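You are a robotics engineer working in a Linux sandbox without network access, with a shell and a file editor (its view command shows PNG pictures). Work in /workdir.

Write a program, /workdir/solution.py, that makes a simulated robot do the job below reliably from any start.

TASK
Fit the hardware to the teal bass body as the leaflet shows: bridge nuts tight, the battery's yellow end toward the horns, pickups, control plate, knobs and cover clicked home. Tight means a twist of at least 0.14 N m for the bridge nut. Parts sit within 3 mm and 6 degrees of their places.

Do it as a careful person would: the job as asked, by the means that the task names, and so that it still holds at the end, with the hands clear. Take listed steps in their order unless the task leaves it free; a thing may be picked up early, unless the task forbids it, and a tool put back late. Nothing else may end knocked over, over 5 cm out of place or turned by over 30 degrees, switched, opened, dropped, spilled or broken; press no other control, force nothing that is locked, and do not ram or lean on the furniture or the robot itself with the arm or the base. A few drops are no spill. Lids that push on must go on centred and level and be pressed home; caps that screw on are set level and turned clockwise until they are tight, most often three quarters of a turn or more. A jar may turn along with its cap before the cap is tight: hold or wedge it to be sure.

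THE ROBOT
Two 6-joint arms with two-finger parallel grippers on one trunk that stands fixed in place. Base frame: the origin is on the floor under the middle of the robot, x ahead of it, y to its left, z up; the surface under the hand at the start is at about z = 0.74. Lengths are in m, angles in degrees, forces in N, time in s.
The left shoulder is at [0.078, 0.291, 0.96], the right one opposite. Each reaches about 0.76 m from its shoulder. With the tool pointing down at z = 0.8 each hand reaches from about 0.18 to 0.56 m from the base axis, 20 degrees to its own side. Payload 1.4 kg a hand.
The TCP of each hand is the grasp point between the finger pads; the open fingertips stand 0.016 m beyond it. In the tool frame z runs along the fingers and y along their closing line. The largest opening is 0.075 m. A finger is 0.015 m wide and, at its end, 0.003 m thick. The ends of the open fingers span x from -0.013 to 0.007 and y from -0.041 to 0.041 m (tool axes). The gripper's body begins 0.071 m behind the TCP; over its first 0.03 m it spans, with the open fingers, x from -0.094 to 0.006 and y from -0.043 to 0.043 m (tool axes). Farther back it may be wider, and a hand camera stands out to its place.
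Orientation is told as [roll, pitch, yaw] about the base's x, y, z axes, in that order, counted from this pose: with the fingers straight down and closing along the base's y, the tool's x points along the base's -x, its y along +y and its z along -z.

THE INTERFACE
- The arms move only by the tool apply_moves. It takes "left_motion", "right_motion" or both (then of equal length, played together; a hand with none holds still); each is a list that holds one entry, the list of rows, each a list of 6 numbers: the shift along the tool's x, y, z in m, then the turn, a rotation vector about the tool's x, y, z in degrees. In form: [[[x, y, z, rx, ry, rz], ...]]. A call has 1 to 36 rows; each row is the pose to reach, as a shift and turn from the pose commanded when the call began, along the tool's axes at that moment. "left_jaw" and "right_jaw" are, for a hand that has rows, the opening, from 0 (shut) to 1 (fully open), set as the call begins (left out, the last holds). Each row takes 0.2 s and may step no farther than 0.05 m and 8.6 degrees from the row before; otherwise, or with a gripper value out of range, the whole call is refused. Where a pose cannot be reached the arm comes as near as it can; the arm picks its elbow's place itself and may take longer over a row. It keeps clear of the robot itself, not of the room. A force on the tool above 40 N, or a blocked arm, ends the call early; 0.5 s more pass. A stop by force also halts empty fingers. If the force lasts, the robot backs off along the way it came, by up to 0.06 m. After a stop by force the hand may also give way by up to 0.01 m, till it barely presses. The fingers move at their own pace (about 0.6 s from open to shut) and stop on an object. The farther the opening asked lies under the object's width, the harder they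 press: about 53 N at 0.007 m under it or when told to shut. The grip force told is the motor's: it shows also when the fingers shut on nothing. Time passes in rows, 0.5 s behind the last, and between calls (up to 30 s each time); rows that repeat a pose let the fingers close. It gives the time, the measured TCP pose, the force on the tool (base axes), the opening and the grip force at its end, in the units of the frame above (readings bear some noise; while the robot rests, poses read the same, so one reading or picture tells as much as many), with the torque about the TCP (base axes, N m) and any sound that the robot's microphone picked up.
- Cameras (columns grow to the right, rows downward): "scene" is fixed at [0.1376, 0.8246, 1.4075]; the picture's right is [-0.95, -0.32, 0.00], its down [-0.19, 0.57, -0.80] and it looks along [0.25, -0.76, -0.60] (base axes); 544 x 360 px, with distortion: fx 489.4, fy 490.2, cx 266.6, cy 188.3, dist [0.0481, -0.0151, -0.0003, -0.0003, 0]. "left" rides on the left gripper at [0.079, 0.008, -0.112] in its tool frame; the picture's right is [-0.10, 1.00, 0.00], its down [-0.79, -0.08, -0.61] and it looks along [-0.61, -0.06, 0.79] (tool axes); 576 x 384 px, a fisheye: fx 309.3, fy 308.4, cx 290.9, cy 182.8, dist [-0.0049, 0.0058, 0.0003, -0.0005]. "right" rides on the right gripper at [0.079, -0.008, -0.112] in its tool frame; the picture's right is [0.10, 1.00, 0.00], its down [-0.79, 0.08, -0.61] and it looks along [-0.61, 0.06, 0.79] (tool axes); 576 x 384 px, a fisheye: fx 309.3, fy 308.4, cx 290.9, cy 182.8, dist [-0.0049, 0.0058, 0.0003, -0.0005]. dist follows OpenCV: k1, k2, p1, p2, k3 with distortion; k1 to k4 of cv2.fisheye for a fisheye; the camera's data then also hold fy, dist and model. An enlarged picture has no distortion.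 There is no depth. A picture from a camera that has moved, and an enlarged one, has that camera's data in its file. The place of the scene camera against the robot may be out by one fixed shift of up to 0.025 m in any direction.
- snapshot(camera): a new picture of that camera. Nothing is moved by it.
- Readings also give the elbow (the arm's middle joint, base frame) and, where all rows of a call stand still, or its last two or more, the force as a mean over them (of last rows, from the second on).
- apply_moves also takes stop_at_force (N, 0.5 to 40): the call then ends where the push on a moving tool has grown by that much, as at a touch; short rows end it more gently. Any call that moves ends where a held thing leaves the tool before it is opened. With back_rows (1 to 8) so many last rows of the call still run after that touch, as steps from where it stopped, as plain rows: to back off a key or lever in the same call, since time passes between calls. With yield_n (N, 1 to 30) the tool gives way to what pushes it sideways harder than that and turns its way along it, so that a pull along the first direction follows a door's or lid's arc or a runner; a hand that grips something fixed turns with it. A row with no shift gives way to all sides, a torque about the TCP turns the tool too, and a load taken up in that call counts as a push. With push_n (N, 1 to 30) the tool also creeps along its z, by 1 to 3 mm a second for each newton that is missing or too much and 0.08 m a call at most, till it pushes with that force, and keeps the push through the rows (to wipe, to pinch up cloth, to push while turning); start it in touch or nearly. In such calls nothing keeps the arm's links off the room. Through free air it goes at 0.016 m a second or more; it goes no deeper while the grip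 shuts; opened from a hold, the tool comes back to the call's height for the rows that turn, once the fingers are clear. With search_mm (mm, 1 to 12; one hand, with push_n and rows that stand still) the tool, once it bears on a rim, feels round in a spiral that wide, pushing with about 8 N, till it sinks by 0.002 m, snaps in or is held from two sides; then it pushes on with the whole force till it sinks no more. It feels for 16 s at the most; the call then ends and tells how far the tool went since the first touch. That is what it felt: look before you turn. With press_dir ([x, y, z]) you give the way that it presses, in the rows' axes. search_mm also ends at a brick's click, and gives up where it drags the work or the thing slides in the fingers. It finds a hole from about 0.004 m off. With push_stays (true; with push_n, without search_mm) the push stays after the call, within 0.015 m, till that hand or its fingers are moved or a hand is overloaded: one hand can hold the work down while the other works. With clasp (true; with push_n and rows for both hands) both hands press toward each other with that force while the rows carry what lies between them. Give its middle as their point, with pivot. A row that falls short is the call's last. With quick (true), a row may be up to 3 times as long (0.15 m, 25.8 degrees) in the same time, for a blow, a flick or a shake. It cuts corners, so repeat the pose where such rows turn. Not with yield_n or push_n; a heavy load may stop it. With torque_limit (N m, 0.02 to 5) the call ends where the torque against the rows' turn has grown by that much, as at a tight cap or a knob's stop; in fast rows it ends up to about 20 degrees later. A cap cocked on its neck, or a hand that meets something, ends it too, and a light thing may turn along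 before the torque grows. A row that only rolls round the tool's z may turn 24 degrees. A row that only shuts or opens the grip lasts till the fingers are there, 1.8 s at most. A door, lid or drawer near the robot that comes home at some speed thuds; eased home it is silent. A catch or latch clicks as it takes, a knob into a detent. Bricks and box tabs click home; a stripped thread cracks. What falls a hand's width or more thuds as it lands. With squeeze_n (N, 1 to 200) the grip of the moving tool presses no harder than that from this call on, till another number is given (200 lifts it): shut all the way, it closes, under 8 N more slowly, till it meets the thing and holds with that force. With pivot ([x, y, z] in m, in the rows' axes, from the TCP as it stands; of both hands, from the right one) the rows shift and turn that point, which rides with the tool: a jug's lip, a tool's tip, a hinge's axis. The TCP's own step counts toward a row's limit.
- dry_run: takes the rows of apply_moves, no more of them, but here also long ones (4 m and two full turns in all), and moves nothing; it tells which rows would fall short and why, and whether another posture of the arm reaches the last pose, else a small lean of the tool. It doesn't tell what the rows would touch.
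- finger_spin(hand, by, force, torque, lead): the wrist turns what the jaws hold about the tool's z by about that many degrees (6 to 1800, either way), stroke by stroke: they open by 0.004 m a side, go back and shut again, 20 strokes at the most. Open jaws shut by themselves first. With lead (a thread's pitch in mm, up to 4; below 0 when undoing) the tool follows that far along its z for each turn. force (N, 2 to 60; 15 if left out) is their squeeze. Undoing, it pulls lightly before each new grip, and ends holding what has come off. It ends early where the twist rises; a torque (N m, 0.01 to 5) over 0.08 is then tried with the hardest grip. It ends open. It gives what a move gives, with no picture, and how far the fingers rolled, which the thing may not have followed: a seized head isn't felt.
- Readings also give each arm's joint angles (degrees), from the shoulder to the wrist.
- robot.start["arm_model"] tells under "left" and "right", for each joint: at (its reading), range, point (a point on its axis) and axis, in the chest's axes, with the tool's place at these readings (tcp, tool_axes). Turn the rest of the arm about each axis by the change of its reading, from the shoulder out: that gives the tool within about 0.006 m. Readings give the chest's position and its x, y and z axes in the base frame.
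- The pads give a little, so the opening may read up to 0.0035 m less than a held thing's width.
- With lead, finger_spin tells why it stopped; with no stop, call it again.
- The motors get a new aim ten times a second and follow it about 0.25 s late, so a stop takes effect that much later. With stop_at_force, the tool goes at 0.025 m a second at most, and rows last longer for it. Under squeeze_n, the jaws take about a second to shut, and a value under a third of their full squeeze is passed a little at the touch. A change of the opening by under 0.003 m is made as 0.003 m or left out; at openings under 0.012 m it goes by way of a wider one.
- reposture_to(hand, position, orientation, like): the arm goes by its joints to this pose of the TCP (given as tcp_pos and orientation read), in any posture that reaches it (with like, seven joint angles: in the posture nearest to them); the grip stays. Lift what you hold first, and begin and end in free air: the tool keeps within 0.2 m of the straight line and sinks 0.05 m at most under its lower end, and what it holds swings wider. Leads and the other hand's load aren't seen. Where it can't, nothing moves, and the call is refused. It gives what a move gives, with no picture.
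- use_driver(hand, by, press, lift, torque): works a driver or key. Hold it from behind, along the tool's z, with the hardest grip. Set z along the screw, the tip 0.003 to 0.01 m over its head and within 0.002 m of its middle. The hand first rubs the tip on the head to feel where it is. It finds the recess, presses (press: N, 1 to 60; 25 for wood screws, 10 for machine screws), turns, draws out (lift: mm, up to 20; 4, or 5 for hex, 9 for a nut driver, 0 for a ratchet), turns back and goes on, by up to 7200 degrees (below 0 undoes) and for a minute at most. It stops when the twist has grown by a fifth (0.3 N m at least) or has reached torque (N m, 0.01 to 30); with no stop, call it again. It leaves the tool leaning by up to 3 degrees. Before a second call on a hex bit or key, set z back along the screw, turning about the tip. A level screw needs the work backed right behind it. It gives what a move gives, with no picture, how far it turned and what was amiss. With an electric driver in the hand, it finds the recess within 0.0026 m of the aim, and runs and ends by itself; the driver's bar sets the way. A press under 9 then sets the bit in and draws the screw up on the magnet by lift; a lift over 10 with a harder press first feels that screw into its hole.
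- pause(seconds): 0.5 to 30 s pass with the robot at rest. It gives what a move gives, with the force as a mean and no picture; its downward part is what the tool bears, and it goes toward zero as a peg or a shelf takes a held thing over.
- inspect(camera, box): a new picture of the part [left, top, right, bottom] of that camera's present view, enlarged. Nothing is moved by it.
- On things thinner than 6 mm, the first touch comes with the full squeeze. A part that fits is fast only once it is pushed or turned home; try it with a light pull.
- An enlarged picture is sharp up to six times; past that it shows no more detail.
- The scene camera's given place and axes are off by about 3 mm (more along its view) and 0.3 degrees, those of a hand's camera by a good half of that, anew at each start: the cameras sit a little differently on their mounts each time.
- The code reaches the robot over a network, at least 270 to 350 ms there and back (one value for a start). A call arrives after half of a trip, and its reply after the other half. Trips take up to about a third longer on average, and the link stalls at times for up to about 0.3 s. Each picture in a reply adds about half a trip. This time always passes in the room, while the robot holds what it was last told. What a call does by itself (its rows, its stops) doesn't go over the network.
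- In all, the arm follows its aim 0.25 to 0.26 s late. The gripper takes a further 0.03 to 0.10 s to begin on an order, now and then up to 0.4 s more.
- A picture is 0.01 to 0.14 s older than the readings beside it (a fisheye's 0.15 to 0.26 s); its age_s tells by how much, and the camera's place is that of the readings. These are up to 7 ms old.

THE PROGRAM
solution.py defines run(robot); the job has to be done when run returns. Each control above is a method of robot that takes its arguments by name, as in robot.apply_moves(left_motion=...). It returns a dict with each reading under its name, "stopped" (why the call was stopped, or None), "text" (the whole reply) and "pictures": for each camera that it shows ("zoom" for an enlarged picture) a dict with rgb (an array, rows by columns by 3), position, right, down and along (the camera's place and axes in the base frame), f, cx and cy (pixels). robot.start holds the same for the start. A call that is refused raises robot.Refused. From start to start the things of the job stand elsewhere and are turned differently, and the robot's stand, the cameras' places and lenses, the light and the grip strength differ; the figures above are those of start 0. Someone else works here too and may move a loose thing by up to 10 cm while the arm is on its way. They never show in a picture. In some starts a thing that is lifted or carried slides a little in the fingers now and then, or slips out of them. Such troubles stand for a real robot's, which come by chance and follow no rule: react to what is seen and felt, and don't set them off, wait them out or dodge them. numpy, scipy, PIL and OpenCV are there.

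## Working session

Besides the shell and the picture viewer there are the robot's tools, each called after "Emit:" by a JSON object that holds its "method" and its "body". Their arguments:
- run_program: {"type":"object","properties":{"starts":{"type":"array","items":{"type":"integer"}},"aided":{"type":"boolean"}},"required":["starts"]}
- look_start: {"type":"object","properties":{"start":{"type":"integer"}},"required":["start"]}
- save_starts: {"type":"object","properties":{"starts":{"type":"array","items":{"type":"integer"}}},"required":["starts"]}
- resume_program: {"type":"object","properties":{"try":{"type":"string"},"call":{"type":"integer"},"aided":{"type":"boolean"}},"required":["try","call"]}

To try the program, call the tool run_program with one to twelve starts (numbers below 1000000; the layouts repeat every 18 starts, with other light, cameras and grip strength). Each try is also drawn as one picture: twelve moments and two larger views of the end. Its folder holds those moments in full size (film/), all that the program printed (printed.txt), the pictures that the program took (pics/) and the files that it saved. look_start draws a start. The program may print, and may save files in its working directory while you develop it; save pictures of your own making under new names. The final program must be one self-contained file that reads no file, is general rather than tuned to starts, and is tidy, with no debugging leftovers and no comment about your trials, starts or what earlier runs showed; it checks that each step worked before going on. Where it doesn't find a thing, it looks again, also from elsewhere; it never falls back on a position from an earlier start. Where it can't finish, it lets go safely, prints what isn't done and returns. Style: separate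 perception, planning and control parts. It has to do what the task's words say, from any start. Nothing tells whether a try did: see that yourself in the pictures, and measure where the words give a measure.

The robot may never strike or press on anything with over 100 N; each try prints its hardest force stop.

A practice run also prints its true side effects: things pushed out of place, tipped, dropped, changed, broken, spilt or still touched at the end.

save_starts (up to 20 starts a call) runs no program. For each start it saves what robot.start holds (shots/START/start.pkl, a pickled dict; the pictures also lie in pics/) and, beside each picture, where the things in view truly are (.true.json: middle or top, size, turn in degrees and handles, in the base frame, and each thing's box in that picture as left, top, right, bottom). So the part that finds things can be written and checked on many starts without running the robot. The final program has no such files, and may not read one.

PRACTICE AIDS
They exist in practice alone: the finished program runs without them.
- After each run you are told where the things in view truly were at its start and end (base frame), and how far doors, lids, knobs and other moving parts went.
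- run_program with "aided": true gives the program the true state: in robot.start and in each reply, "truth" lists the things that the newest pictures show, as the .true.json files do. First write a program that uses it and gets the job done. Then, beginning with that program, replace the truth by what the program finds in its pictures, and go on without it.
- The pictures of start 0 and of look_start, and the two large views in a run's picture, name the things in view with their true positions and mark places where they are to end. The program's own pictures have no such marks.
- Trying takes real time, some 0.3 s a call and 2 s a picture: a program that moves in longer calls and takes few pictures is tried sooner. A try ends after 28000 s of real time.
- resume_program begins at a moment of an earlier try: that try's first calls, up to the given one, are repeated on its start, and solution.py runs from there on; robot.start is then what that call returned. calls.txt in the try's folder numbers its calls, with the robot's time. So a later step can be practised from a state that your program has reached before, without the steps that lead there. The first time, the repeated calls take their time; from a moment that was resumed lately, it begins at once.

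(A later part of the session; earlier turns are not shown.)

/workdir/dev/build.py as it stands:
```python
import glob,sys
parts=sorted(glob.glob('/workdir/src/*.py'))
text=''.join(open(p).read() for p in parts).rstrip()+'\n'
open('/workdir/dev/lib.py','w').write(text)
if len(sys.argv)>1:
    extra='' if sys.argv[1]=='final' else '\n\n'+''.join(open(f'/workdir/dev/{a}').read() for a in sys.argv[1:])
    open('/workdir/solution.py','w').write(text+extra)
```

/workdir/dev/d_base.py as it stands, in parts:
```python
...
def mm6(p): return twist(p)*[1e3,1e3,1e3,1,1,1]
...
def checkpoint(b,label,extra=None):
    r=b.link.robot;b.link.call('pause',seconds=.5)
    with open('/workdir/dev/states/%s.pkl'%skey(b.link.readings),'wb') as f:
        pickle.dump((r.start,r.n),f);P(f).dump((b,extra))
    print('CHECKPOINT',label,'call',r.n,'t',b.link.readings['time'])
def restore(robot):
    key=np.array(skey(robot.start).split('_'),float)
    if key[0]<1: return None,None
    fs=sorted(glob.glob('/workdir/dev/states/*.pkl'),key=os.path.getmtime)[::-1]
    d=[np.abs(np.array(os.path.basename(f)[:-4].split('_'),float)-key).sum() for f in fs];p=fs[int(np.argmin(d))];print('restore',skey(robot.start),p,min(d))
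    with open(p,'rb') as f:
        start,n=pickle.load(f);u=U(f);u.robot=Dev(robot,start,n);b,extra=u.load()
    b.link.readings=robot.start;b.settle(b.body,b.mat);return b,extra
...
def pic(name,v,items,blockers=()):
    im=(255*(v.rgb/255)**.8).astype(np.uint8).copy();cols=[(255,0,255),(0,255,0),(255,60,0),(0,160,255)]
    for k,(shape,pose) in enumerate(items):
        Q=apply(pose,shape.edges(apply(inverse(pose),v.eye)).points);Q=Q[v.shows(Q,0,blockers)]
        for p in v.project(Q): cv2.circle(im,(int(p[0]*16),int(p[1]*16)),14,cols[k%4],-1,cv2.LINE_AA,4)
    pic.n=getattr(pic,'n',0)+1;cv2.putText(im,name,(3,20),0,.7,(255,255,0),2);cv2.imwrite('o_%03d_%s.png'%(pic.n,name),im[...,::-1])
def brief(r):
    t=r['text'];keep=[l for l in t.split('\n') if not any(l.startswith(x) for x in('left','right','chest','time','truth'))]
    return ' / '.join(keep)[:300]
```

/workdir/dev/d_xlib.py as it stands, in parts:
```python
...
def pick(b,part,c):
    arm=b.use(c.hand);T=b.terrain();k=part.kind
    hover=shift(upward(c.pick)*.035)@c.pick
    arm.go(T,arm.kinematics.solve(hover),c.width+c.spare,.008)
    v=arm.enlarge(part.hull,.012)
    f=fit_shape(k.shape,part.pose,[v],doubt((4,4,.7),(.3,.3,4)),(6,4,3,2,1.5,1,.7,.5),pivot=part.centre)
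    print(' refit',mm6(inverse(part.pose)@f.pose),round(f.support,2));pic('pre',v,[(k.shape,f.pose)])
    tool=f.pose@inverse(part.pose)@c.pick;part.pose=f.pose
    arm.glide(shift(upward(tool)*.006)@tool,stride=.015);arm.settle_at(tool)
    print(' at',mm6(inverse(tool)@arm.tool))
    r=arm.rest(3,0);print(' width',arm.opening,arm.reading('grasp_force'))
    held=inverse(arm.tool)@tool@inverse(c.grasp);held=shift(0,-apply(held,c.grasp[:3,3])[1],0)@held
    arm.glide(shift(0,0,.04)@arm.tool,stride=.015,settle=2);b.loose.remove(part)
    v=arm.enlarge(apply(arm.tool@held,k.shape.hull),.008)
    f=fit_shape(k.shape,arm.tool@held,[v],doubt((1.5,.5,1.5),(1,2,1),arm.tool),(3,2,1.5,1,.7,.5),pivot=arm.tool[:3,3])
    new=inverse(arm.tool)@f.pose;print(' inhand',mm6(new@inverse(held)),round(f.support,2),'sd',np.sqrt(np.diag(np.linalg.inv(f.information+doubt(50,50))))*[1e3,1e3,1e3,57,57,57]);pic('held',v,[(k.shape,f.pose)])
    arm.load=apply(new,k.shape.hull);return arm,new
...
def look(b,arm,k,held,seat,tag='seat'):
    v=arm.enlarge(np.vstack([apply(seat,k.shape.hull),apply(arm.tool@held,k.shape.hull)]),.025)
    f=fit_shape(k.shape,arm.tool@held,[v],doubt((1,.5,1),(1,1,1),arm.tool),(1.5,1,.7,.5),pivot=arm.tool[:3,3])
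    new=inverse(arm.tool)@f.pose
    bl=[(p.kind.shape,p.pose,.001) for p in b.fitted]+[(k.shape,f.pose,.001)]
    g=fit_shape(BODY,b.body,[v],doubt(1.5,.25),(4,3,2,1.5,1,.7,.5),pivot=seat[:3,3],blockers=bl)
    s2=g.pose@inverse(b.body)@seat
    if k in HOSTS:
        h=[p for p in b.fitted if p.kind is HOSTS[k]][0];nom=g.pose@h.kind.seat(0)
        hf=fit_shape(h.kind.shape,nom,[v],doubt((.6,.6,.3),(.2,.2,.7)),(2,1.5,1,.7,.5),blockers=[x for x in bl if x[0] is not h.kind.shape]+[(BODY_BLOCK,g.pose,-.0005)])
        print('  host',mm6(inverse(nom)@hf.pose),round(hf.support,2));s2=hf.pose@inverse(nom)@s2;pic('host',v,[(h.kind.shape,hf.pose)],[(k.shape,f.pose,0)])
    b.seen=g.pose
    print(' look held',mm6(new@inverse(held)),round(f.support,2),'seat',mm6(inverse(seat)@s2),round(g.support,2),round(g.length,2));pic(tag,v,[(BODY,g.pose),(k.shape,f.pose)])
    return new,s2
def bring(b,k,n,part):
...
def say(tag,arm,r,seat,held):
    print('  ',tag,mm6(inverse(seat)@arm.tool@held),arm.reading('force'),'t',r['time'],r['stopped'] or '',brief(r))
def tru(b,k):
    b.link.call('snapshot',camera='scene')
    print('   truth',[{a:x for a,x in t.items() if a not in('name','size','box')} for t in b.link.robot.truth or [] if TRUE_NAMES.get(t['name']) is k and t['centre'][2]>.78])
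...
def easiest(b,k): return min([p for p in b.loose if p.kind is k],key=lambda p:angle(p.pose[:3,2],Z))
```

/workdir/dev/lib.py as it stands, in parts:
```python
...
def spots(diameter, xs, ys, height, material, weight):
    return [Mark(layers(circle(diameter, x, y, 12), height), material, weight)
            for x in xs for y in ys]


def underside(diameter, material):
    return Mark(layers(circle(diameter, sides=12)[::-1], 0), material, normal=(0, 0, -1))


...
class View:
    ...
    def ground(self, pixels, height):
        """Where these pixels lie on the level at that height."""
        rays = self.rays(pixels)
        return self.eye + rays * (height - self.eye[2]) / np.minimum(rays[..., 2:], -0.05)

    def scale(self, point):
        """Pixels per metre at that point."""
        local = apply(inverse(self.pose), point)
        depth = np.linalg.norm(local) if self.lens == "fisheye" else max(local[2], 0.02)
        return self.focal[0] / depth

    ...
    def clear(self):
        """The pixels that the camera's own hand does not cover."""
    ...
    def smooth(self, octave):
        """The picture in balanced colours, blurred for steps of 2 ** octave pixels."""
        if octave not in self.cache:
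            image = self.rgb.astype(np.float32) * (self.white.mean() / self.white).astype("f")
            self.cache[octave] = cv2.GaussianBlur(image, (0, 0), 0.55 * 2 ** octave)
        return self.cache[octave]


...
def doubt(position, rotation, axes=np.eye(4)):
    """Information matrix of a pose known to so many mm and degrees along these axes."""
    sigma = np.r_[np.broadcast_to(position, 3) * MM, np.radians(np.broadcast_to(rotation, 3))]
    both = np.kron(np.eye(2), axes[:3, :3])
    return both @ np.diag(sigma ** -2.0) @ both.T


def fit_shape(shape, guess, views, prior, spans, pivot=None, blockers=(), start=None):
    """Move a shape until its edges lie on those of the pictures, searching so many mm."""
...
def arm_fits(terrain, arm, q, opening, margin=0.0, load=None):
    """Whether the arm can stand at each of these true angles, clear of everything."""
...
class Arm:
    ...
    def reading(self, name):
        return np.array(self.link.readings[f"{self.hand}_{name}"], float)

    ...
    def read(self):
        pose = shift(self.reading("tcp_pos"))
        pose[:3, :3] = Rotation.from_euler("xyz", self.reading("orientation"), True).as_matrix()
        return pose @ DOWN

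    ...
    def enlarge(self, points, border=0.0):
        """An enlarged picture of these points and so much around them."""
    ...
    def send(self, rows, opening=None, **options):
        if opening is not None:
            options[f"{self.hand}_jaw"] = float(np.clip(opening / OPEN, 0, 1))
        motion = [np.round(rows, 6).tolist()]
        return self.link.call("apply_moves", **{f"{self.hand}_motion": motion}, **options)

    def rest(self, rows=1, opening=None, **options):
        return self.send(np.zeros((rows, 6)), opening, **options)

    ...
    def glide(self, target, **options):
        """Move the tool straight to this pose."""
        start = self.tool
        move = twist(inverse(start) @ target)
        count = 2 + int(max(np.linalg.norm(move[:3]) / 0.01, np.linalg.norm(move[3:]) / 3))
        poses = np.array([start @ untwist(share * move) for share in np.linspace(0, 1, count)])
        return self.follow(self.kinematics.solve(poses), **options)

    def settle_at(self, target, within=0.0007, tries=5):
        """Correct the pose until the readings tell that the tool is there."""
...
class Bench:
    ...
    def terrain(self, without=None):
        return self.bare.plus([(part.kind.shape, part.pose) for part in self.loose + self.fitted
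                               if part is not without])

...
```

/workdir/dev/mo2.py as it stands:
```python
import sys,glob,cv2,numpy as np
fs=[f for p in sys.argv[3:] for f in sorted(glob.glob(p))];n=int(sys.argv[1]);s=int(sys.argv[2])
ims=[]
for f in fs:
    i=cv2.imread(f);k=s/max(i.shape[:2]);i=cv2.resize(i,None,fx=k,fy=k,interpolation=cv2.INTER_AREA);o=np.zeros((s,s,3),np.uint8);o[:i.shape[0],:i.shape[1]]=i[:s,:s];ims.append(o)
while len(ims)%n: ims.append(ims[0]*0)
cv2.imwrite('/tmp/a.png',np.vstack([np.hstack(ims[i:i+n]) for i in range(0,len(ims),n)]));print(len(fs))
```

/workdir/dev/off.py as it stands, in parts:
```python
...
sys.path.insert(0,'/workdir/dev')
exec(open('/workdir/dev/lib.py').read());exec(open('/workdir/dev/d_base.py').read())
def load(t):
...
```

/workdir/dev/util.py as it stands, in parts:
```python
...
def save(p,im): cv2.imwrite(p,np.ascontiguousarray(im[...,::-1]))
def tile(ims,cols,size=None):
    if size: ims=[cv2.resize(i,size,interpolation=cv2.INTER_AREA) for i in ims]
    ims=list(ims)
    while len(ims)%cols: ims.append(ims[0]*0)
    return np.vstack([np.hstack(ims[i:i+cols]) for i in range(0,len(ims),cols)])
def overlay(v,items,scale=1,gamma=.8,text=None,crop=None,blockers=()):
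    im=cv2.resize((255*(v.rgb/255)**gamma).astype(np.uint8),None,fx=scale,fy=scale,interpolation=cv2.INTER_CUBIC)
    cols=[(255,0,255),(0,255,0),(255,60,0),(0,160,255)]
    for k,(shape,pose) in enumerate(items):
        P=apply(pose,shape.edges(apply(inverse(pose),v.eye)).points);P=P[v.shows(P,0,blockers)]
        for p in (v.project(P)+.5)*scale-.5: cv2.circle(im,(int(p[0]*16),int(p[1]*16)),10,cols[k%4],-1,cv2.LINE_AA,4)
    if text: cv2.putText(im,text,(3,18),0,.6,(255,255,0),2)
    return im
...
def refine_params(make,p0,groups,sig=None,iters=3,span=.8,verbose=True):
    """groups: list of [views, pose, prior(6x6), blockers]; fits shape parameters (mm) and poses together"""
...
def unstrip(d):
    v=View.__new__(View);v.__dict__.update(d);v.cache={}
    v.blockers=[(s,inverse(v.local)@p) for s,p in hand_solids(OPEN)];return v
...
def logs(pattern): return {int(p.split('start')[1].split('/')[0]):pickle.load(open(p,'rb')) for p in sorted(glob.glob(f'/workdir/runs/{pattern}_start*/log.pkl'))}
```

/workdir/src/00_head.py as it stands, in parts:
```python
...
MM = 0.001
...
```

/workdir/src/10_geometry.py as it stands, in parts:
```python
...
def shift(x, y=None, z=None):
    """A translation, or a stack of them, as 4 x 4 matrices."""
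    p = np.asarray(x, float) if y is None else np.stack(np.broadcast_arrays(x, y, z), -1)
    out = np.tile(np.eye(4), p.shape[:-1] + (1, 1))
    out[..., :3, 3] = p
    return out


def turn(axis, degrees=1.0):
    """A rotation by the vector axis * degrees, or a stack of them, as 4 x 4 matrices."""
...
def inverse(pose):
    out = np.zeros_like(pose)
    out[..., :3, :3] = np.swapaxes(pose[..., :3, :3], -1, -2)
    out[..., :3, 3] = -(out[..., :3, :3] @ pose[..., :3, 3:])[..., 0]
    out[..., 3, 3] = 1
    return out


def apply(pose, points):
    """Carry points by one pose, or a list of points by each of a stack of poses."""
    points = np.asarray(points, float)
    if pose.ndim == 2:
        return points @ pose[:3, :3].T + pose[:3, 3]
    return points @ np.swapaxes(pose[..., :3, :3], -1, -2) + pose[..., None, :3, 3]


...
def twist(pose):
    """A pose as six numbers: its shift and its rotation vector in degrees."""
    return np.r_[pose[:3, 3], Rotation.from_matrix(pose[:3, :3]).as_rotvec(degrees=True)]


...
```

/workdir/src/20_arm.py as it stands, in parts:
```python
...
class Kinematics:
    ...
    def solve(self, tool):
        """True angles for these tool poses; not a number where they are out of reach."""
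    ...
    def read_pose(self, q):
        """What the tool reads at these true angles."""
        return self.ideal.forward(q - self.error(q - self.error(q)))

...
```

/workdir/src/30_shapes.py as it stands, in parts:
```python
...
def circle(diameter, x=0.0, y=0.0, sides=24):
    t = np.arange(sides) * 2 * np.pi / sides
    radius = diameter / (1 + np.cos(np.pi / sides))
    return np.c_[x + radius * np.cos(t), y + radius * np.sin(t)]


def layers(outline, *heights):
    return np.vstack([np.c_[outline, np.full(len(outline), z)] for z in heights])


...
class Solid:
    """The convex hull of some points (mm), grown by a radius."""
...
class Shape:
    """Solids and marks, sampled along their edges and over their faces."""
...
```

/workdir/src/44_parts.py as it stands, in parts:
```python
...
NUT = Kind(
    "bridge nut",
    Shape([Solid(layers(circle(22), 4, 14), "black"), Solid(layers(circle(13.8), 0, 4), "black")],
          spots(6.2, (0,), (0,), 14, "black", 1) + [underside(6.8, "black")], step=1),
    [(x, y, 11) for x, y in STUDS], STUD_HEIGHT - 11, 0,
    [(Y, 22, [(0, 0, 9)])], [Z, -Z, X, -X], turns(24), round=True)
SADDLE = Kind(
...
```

View /tmp/a.png

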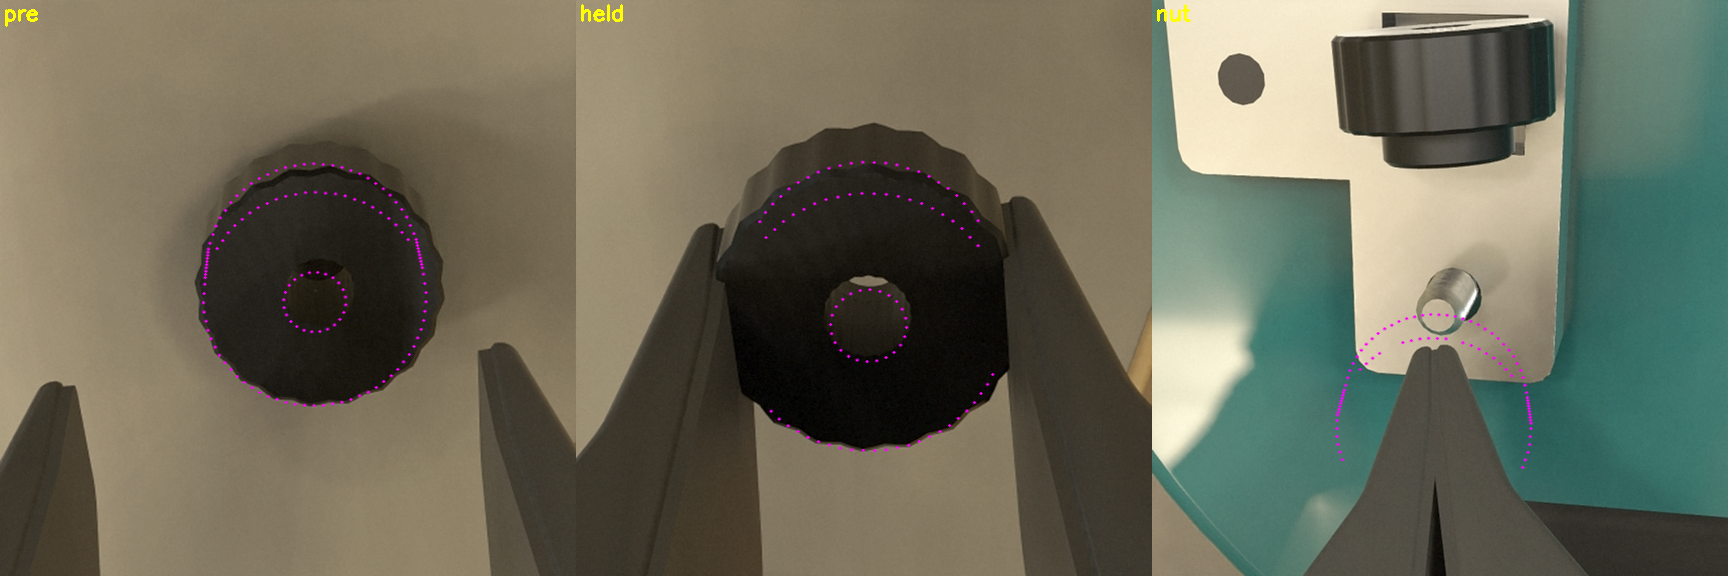

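```bash
cd /workdir && python3 - <<'E'
s=open('dev/d_base.py').read()
s=s.replace("    pic.n=getattr(pic,'n',0)+1;","    pic.n=getattr(pic,'n',0)+1\n    pickle.dump(({k:x for k,x in vars(v).items() if k not in('cache','blockers')},[p for _,p in v.blockers],[p for _,p in items]),open('v_%03d_%s.pkl'%(pic.n,name),'wb'))\n    ")
open('dev/d_base.py','w').write(s)
E
cd dev; cat > nf.py <<'E'
from util import *
def mk(d,h0,h1,c,hole):
    return Shape([Solid(layers(circle(d), h0, h1), "black"), Solid(layers(circle(c), 0, h0), "black")],spots(hole, (0,), (0,), h1, "any", 1) + [underside(6.8, "any")], step=1,creases=1)
G=[]
for s,L in logs('009').items():
    for d,t in L['close']+L['zoom']:
        if t['name']!='bridge nut' or t['tilt']>3: continue
        v=unstrip(d);sh=mk(23.4,4,14,13.8,6.6)
        im=v.smooth(2).mean(2);dark=cv2.GaussianBlur(im,(0,0),.006*v.scale(np.array(t['centre'])));dark[~v.clear()]=255
        p=v.ground(np.array(np.unravel_index(dark.argmin(),dark.shape)[::-1],float),.765);p[2]=.752
        fs=[fit_shape(sh,shift(p+[dx,dy,0]),[v],doubt((4,4,.3),(.1,.1,.1)),(3,2,1.5,1,.7)) for dx in(-.003,0,.003) for dy in(-.003,0,.003)]
        f=max(fs,key=lambda f:f.support);print(f.support)
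        if f.support>.3: G.append([[v],f.pose,doubt((4,4,.3),(.1,.1,.1)),()])
p=refine_params(mk,dict(d=23.4,h0=4,h1=14,c=13.8,hole=6.6),G,sig=dict(h1=.3),iters=5)
save('/tmp/a.png',tile([overlay(g[0][0],[(mk(**p),g[1])]) for g in G],3))
E
python3 nf.py
```

```text
0.20990162958802672
0.6726267672199338
0.693442165664999
0.6761791854361551
support 0.71 d=23.71(0.04) h0=4.31(0.32) h1=13.81(0.29) c=13.80(2.00) hole=6.66(0.04)
```

View /tmp/a.png

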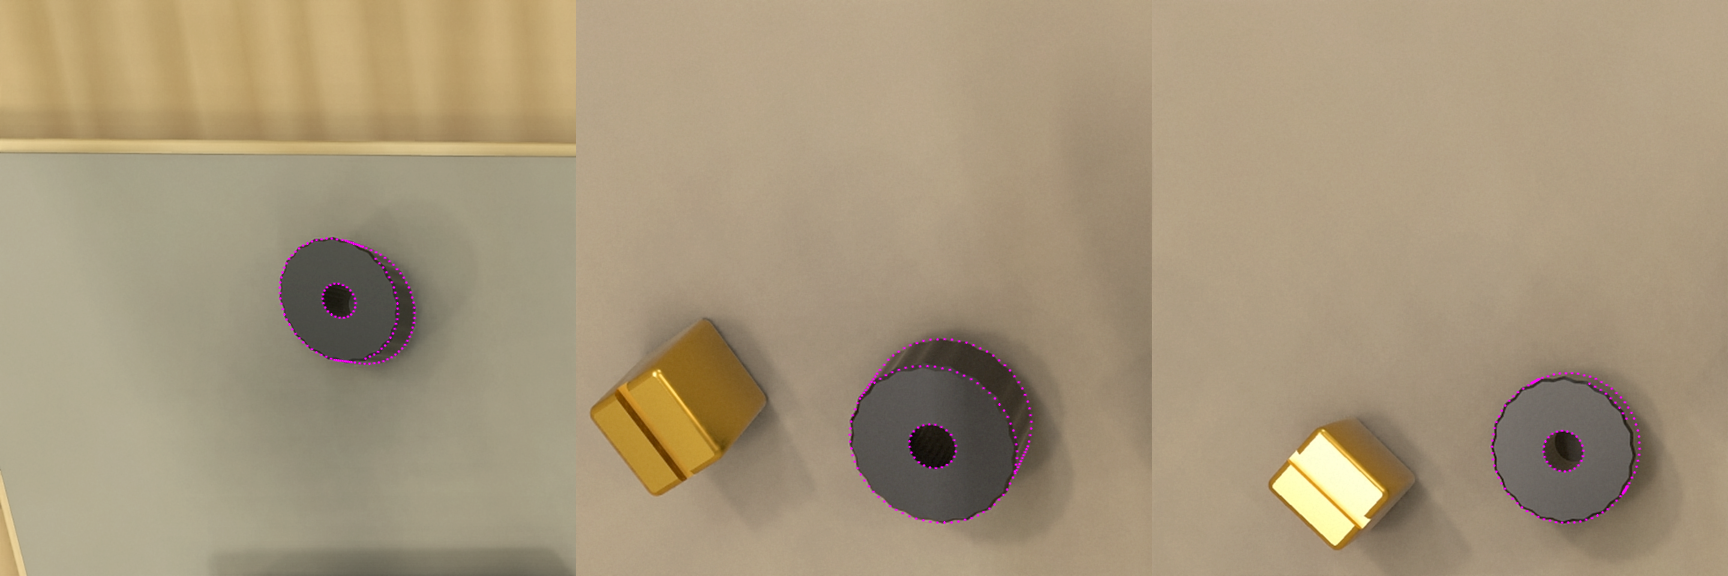

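```bash
cd /workdir && python3 - <<'E'
s=open('src/44_parts.py').read()
s=s.replace('''Shape([Solid(layers(circle(22), 4, 14), "black"), Solid(layers(circle(13.8), 0, 4), "black")],
          spots(6.2, (0,), (0,), 14, "black", 1) + [underside(6.8, "black")], step=1),''','''Shape([Solid(layers(circle(23.7), 4.2, 13.8), "black"),
           Solid(layers(circle(13.8), 0, 4.2), "black")],
          spots(6.6, (0,), (0,), 14, "any", 1.5) + [underside(6.8, "any")], step=1, creases=1),''').replace("[(Y, 22, [(0, 0, 9)])]","[(Y, 23.7, [(0, 0, 9)])]")
open('src/44_parts.py','w').write(s)
s=open('dev/d_xlib.py').read()
s=s.replace("doubt((1.5,.5,1.5),(1,2,1),arm.tool)","doubt((1,.5,.5),(.5,1,.5),arm.tool)").replace("doubt((1,.5,1),(1,1,1),arm.tool)","doubt((.5,.5,.2),(.3,.3,.5),arm.tool)")
s+='''
def send_poses(arm,tools,**o):
    K=arm.kinematics;P=K.read_pose(K.solve(np.array(tools)));origin=inverse(arm.read)
    return arm.send([twist(origin@p) for p in P],**o)
def wiggle(arm,tool,top,bottom,radius,n=24):
    t=np.arange(n);z=np.interp(t,[0,n*.4,n],[top,bottom,bottom]);r=np.interp(t,[0,n*.25,n*.8,n-2,n],[0,0,radius,0,0])
    return send_poses(arm,shift(r*np.cos(t*1.2),r*np.sin(t*1.2),z)@tool)
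'''
open('dev/d_xlib.py','w').write(s)
E
cat > dev/d_x2.py <<'E'
def run(robot):
    b,_=restore(robot);arm=b.arms['left']
    k=NUT
    arm,held,seat=bring(b,k,0,easiest(b,k));checkpoint(b,'nut above',(arm.hand,held,seat))
    tool=seat@inverse(held);e=k.entry*MM
    for off in [(2.5,0),(0,-2.5),(-1.5,0),(0,1.5),(0,0)]:
        t=shift(off[0]*MM,off[1]*MM,0)@tool
        arm.settle_at(shift(0,0,e+.003)@t,.0005);a=mm6(inverse(seat)@arm.tool@held)[:3]
        r=wiggle(arm,t,e+.003,e-.007,.0015);print(off,a,end='');say('wig',arm,r,seat,held);tru(b,k)
        if off!=(0,0): arm.glide(shift(0,0,.012)@arm.tool)
    checkpoint(b,'nut on',(arm.hand,held,seat))
    pic('nut',arm.enlarge(apply(seat,k.shape.hull),.02),[(k.shape,arm.tool@held)])
    about=lambda a:shift(seat[:3,3])@turn(Z,a)@shift(-seat[:3,3])
    A=np.arange(-240,241,7.5);t=arm.tool
    ok=arm_fits(b.terrain(),arm.kinematics,arm.kinematics.solve(np.array([about(a)@t for a in A])),.03);print(A[ok])
    for i in range(3):
        t=arm.tool
        r=send_poses(arm,[about(a)@t for a in np.r_[np.arange(-6,-61,-6),-60]],torque_limit=.2);say('turn',arm,r,seat,held);print(arm.reading('ft_torque'));tru(b,k)
        arm.rest(2,.03);t=arm.tool;r=send_poses(arm,[about(a)@t for a in np.r_[np.arange(7.5,61,7.5),60]]);tru(b,k);arm.rest(2,0)
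    pic('nut',arm.enlarge(apply(seat,k.shape.hull),.02),[(k.shape,arm.tool@held)])
E
python3 dev/build.py d_base.py d_xlib.py d_x2.py
```

```text
(no output)
```

Emit:
{"method": "resume_program", "body": {"try": "015_start14", "call": 162, "aided": true}}

```text
start 14: the program ran to its end; ended at 427 s after 74 calls; force stops 0; side effects: bb nut0 is still touched; picture: runs/016_start14/film.png
truly, at the start (base frame, m): bass body middle [0.357, -0.069, 0.782], turned -90.0 degrees; bass bridge middle [0.294, 0.203, 0.757], turned -90.0 degrees; string saddle middle [0.181, 0.147, 0.748], turned 51.0 degrees; string saddle middle [0.427, 0.267, 0.762], turned 22.0 degrees; string saddle middle [0.436, 0.298, 0.762], turned 158.0 degrees; string saddle middle [0.425, 0.156, 0.762], turned -67.0 degrees; bass battery middle [0.516, -0.353, 0.765], turned 4.0 degrees; wide pickup middle [0.249, -0.345, 0.768], turned -83.0 degrees; slim pickup middle [0.275, -0.415, 0.768], turned -90.0 degrees; bridge nut middle [0.265, 0.283, 0.759], turned -23.0 degrees; bridge nut middle [0.35, 0.288, 0.759], turned 73.0 degrees; control plate middle [0.372, -0.376, 0.77], turned -90.0 degrees; dome knob middle [0.579, -0.328, 0.761], turned 11.0 degrees; dome knob middle [0.57, -0.44, 0.761], turned -174.0 degrees; dome knob middle [0.446, -0.373, 0.761], turned 140.0 degrees; battery cover middle [0.47, -0.464, 0.757], turned -46.0 degrees
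truly, at the end (base frame, m): bass body middle [0.358, -0.071, 0.782], turned -91.0 degrees; bass bridge middle [0.361, 0.073, 0.797], turned -91.0 degrees; string saddle middle [0.181, 0.147, 0.748], turned 51.0 degrees; string saddle middle [0.427, 0.267, 0.762], turned 22.0 degrees; string saddle middle [0.436, 0.298, 0.762], turned 158.0 degrees; string saddle middle [0.425, 0.156, 0.762], turned -67.0 degrees; bass battery middle [0.516, -0.353, 0.765], turned 4.0 degrees; wide pickup middle [0.361, -0.018, 0.788], turned -90.0 degrees; slim pickup middle [0.36, -0.097, 0.789], turned -91.0 degrees; bridge nut middle [0.308, 0.063, 0.815], turned -148.0 degrees; bridge nut middle [0.35, 0.288, 0.759], turned 73.0 degrees; control plate middle [0.372, -0.376, 0.77], turned -90.0 degrees; dome knob middle [0.579, -0.328, 0.761], turned 11.0 degrees; dome knob middle [0.57, -0.44, 0.761], turned -174.0 degrees; dome knob middle [0.446, -0.373, 0.761], turned 140.0 degrees; battery cover middle [0.47, -0.464, 0.757], turned -46.0 degrees
0.95 -1.43  0.38 -0.04 -0.13]
 look held [-0.09 -0.13  0.01  0.01  0.12 -0.02] 0.65 seat [ 0.23 -0.08 -0.47  0.04  0.05 -0.13] 0.87 0.05
 off [-0.63  0.96 -1.34  0.28  0.15 -0.08]
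 off [-0.37  0.46  0.4   0.07  0.16  0.2 ]
CHECKPOINT nut above call 182 t 331.6
(2.5, 0) [ 2.3  -1.93 12.75]   wig [ 0.12 -0.46  6.98  0.17  0.25 -0.09] [ 0.5 -0.3  3.8] t 341.5  
   truth [{'centre': [0.308, 0.063, 0.816], 'yaw': 30.0, 'tilt': 0, 'foot_top_z': [0.809, 0.823]}]
(0, -2.5) [-1.81 -1.31 12.2 ]   wig [-1.85 -3.71 10.85 -0.51 -0.05 -0.13] [-1.1  1.9  3.1] t 356.1  
   truth [{'centre': [0.309, 0.059, 0.82], 'yaw': 30.0, 'tilt': 1, 'foot_top_z': [0.813, 0.827]}]
(-1.5, 0) [-0.9   1.2  13.15]   wig [-0.91 -0.55  7.08 -0.42 -0.15 -0.12] [-1.6  1.6  1.2] t 367.7  
   truth [{'centre': [0.308, 0.063, 0.816], 'yaw': 31.0, 'tilt': 0, 'foot_top_z': [0.809, 0.823]}]
(0, 1.5) [ 1.22  1.53 12.68]   wig [-0.19 -0.43  7.   -0.53  0.33 -0.04] [-2.1  0.8  3.6] t 380.7  
   truth [{'centre': [0.308, 0.063, 0.816], 'yaw': 31.0, 'tilt': 0, 'foot_top_z': [0.809, 0.823]}]
(0, 0) [ 0.17  0.18 13.21]   wig [-0.53 -0.54  6.97 -0.42  0.03 -0.32] [-0.7  1.1  2.5] t 393.6  
   truth [{'centre': [0.308, 0.063, 0.816], 'yaw': 31.0, 'tilt': 0, 'foot_top_z': [0.809, 0.823]}]
CHECKPOINT nut on call 216 t 395.4
[-202.5 -195.  -187.5 -180.  -172.5 -165.  -157.5 -150.  -142.5 -135.  -127.5 -120.  -112.5 -105.   -97.5  -90.   -82.5  -75.   -67.5  -60.   -52.5  -45.   -37.5  -30.   -22.5  -15.    -7.5
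    0.     7.5   15.    22.5   30.   157.5  165.   172.5  180.   187.5  195.   202.5  210.   217.5  225.   232.5  240. ]
   turn [ -0.96  -0.65   6.88  -0.7    0.3  -59.44] [-1.6  0.4  1. ] t 399.4  
[ 0.26 -0.01  0.02]
   truth [{'centre': [0.308, 0.063, 0.816], 'yaw': -27.0, 'tilt': 0, 'foot_top_z': [0.809, 0.823]}]
   truth [{'centre': [0.308, 0.063, 0.816], 'yaw': -27.0, 'tilt': 0, 'foot_top_z': [0.809, 0.823]}]
   turn [ -0.87   0.71   2.8   -0.52  -0.04 -59.62] [-0.5  0.8  0.6] t 409.6  
[-0.04 -0.03  0.07]
   truth [{'centre': [0.308, 0.063, 0.816], 'yaw': -86.0, 'tilt': 0, 'foot_top_z': [0.809, 0.823]}]
   truth [{'centre': [0.308, 0.063, 0.816], 'yaw': -86.0, 'tilt': 0, 'foot_top_z': [0.809, 0.823]}]
   turn [ -1.26   0.5    1.73  -0.62  -0.22 -59.62] [-1.6  2.5 -0.9] t 419.8  
[-0.11 -0.1   0.02]
   truth [{'centre': [0.308, 0.063, 0.815], 'yaw': -148.0, 'tilt': 0, 'foot_top_z': [0.808, 0.822]}]
   truth [{'centre': [0.308, 0.063, 0.815], 'yaw': -148.0, 'tilt': 0, 'foot_top_z': [0.808, 0.822]}]
```

```bash
cd /workdir && R=$(ls -d runs/* | tail -1); cat $R/printed.txt | grep -v '^left_\|^right_\|^chest' | cut -c1-360 | head -30; python3 dev/mo2.py 6 300 "$R/o_*"
```

```text
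restore 302.5_3614_762_8295_1851_-4422_9808 /workdir/dev/states/302.5_3616_760_8294_1851_-4421_9810.pkl 8.0
== bridge nut left 0.0237 cost 1.42 tilts 0.0 0.0 plan 0.3 s
 refit [-3.63  0.37  2.02  0.15 -0.19  0.49] 0.7
 at [-0.09  0.21  0.13  0.08 -0.1  -0.04]
 width 0.0226 52.9
 inhand [-0.58  0.18  0.64 -0.07  2.59 -0.02] 0.64 sd [0.18 0.1  0.34 0.57 0.36 1.94]
 look held [ 0.51 -0.36  0.1   0.01  0.11 -0.  ] 0.74 seat [ 0.19  0.06 -0.37 -0.06  0.11 -0.1 ] 0.77 0.09
 off [-0.63  0.95 -1.43  0.38 -0.04 -0.13]
 look held [-0.09 -0.13  0.01  0.01  0.12 -0.02] 0.65 seat [ 0.23 -0.08 -0.47  0.04  0.05 -0.13] 0.87 0.05
 off [-0.63  0.96 -1.34  0.28  0.15 -0.08]
 off [-0.37  0.46  0.4   0.07  0.16  0.2 ]
CHECKPOINT nut above call 182 t 331.6
(2.5, 0) [ 2.3  -1.93 12.75]   wig [ 0.12 -0.46  6.98  0.17  0.25 -0.09] [ 0.5 -0.3  3.8] t 341.5  
   truth [{'centre': [0.308, 0.063, 0.816], 'yaw': 30.0, 'tilt': 0, 'foot_top_z': [0.809, 0.823]}]
(0, -2.5) [-1.81 -1.31 12.2 ]   wig [-1.85 -3.71 10.85 -0.51 -0.05 -0.13] [-1.1  1.9  3.1] t 356.1  
   truth [{'centre': [0.309, 0.059, 0.82], 'yaw': 30.0, 'tilt': 1, 'foot_top_z': [0.813, 0.827]}]
(-1.5, 0) [-0.9   1.2  13.15]   wig [-0.91 -0.55  7.08 -0.42 -0.15 -0.12] [-1.6  1.6  1.2] t 367.7  
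   truth [{'centre': [0.308, 0.063, 0.816], 'yaw': 31.0, 'tilt': 0, 'foot_top_z': [0.809, 0.823]}]
(0, 1.5) [ 1.22  1.53 12.68]   wig [-0.19 -0.43  7.   -0.53  0.33 -0.04] [-2.1  0.8  3.6] t 380.7  
   truth [{'centre': [0.308, 0.063, 0.816], 'yaw': 31.0, 'tilt': 0, 'foot_top_z': [0.809, 0.823]}]
(0, 0) [ 0.17  0.18 13.21]   wig [-0.53 -0.54  6.97 -0.42  0.03 -0.32] [-0.7  1.1  2.5] t 393.6  
   truth [{'centre': [0.308, 0.063, 0.816], 'yaw': 31.0, 'tilt': 0, 'foot_top_z': [0.809, 0.823]}]
CHECKPOINT nut on call 216 t 395.4
[-202.5 -195.  -187.5 -180.  -172.5 -165.  -157.5 -150.  -142.5 -135.  -127.5 -120.  -112.5 -105.   -97.5  -90.   -82.5  -75.   -67.5  -60.   -52.5  -45.   -37.5  -30.   -22.5  -15.    -7.5
    0.     7.5   15.    22.5   30.   157.5  165.   172.5  180.   187.5  195.   202.5  210.   217.5  225.   232.5  240. ]
   turn [ -0.96  -0.65   6.88  -0.7    0.3  -59.44] [-1.6  0.4  1. ] t 399.4  
[ 0.26 -0.01  0.02]
   truth [{'centre': [0.308, 0.063, 0.816], 'yaw': -27.0, 'tilt': 0, 'foot_top_z': [0.809, 0.823]}]
   truth [{'centre': [0.308, 0.063, 0.816], 'yaw': -27.0, 'tilt': 0, 'foot_top_z': [0.809, 0.823]}]
   turn [ -0.87   0.71   2.8   -0.52  -0.04 -59.62] [-0.5  0.8  0.6] t 409.6  
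6
```

View /tmp/a.png

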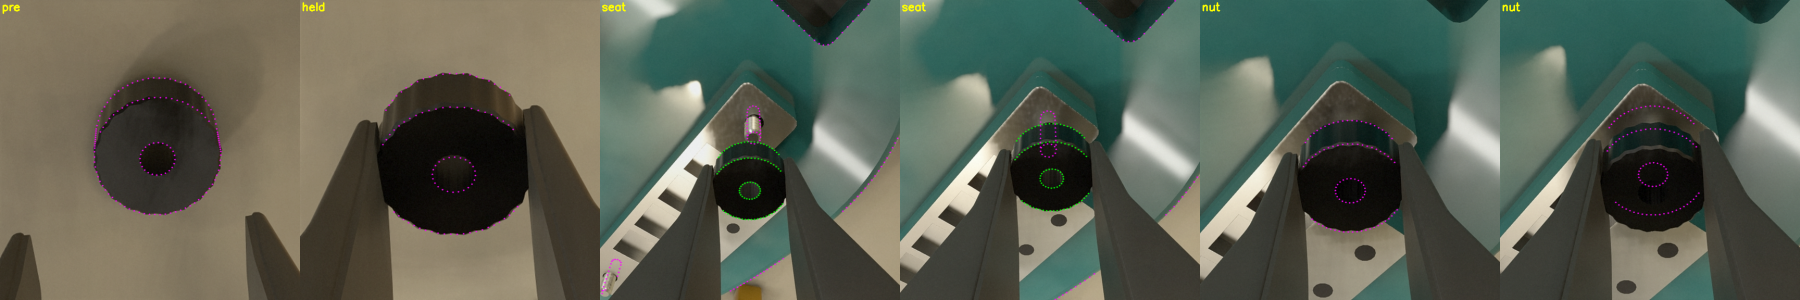

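```bash
cd /workdir && ls && ls src dev && wc -l src/* dev/*.py
```

```text
dev
pics
runs
shots
solution.py
src
start0
dev:
__pycache__
ba1.py
ba2.py
ba3.py
ba4.py
build.py
ca.py
ca2.py
cam.py
cu.py
d_base.py
d_survey.py
d_x1.py
d_x2.py
d_xlib.py
edge.py
fg.py
fg2.py
g1.py
kin.py
lib.py
mo.py
mo2.py
mont.py
nf.py
off.py
pf.py
pm.py
states
t1.py
t2.py
t3.py
t4.py
util.py

src:
00_head.py
10_geometry.py
20_arm.py
30_shapes.py
40_models.py
44_parts.py
50_views.py
54_body.py
60_terrain.py
64_grasps.py
70_control.py
76_bench.py
    26 src/00_head.py
    97 src/10_geometry.py
    88 src/20_arm.py
   189 src/30_shapes.py
    78 src/40_models.py
   125 src/44_parts.py
   216 src/50_views.py
   190 src/54_body.py
   191 src/60_terrain.py
   119 src/64_grasps.py
   151 src/70_control.py
   103 src/76_bench.py
    71 dev/ba1.py
    29 dev/ba2.py
    21 dev/ba3.py
    28 dev/ba4.py
     7 dev/build.py
    14 dev/ca.py
    54 dev/ca2.py
    52 dev/cam.py
     8 dev/cu.py
    70 dev/d_base.py
    55 dev/d_survey.py
    59 dev/d_x1.py
    20 dev/d_x2.py
    90 dev/d_xlib.py
    38 dev/edge.py
    10 dev/fg.py
    50 dev/fg2.py
     3 dev/g1.py
    52 dev/kin.py
  1571 dev/lib.py
    13 dev/mo.py
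     7 dev/mo2.py
    14 dev/mont.py
    15 dev/nf.py
     9 dev/off.py
    23 dev/pf.py
    54 dev/pm.py
    11 dev/t1.py
    12 dev/t2.py
    20 dev/t3.py
    12 dev/t4.py
    80 dev/util.py
  4145 total
```

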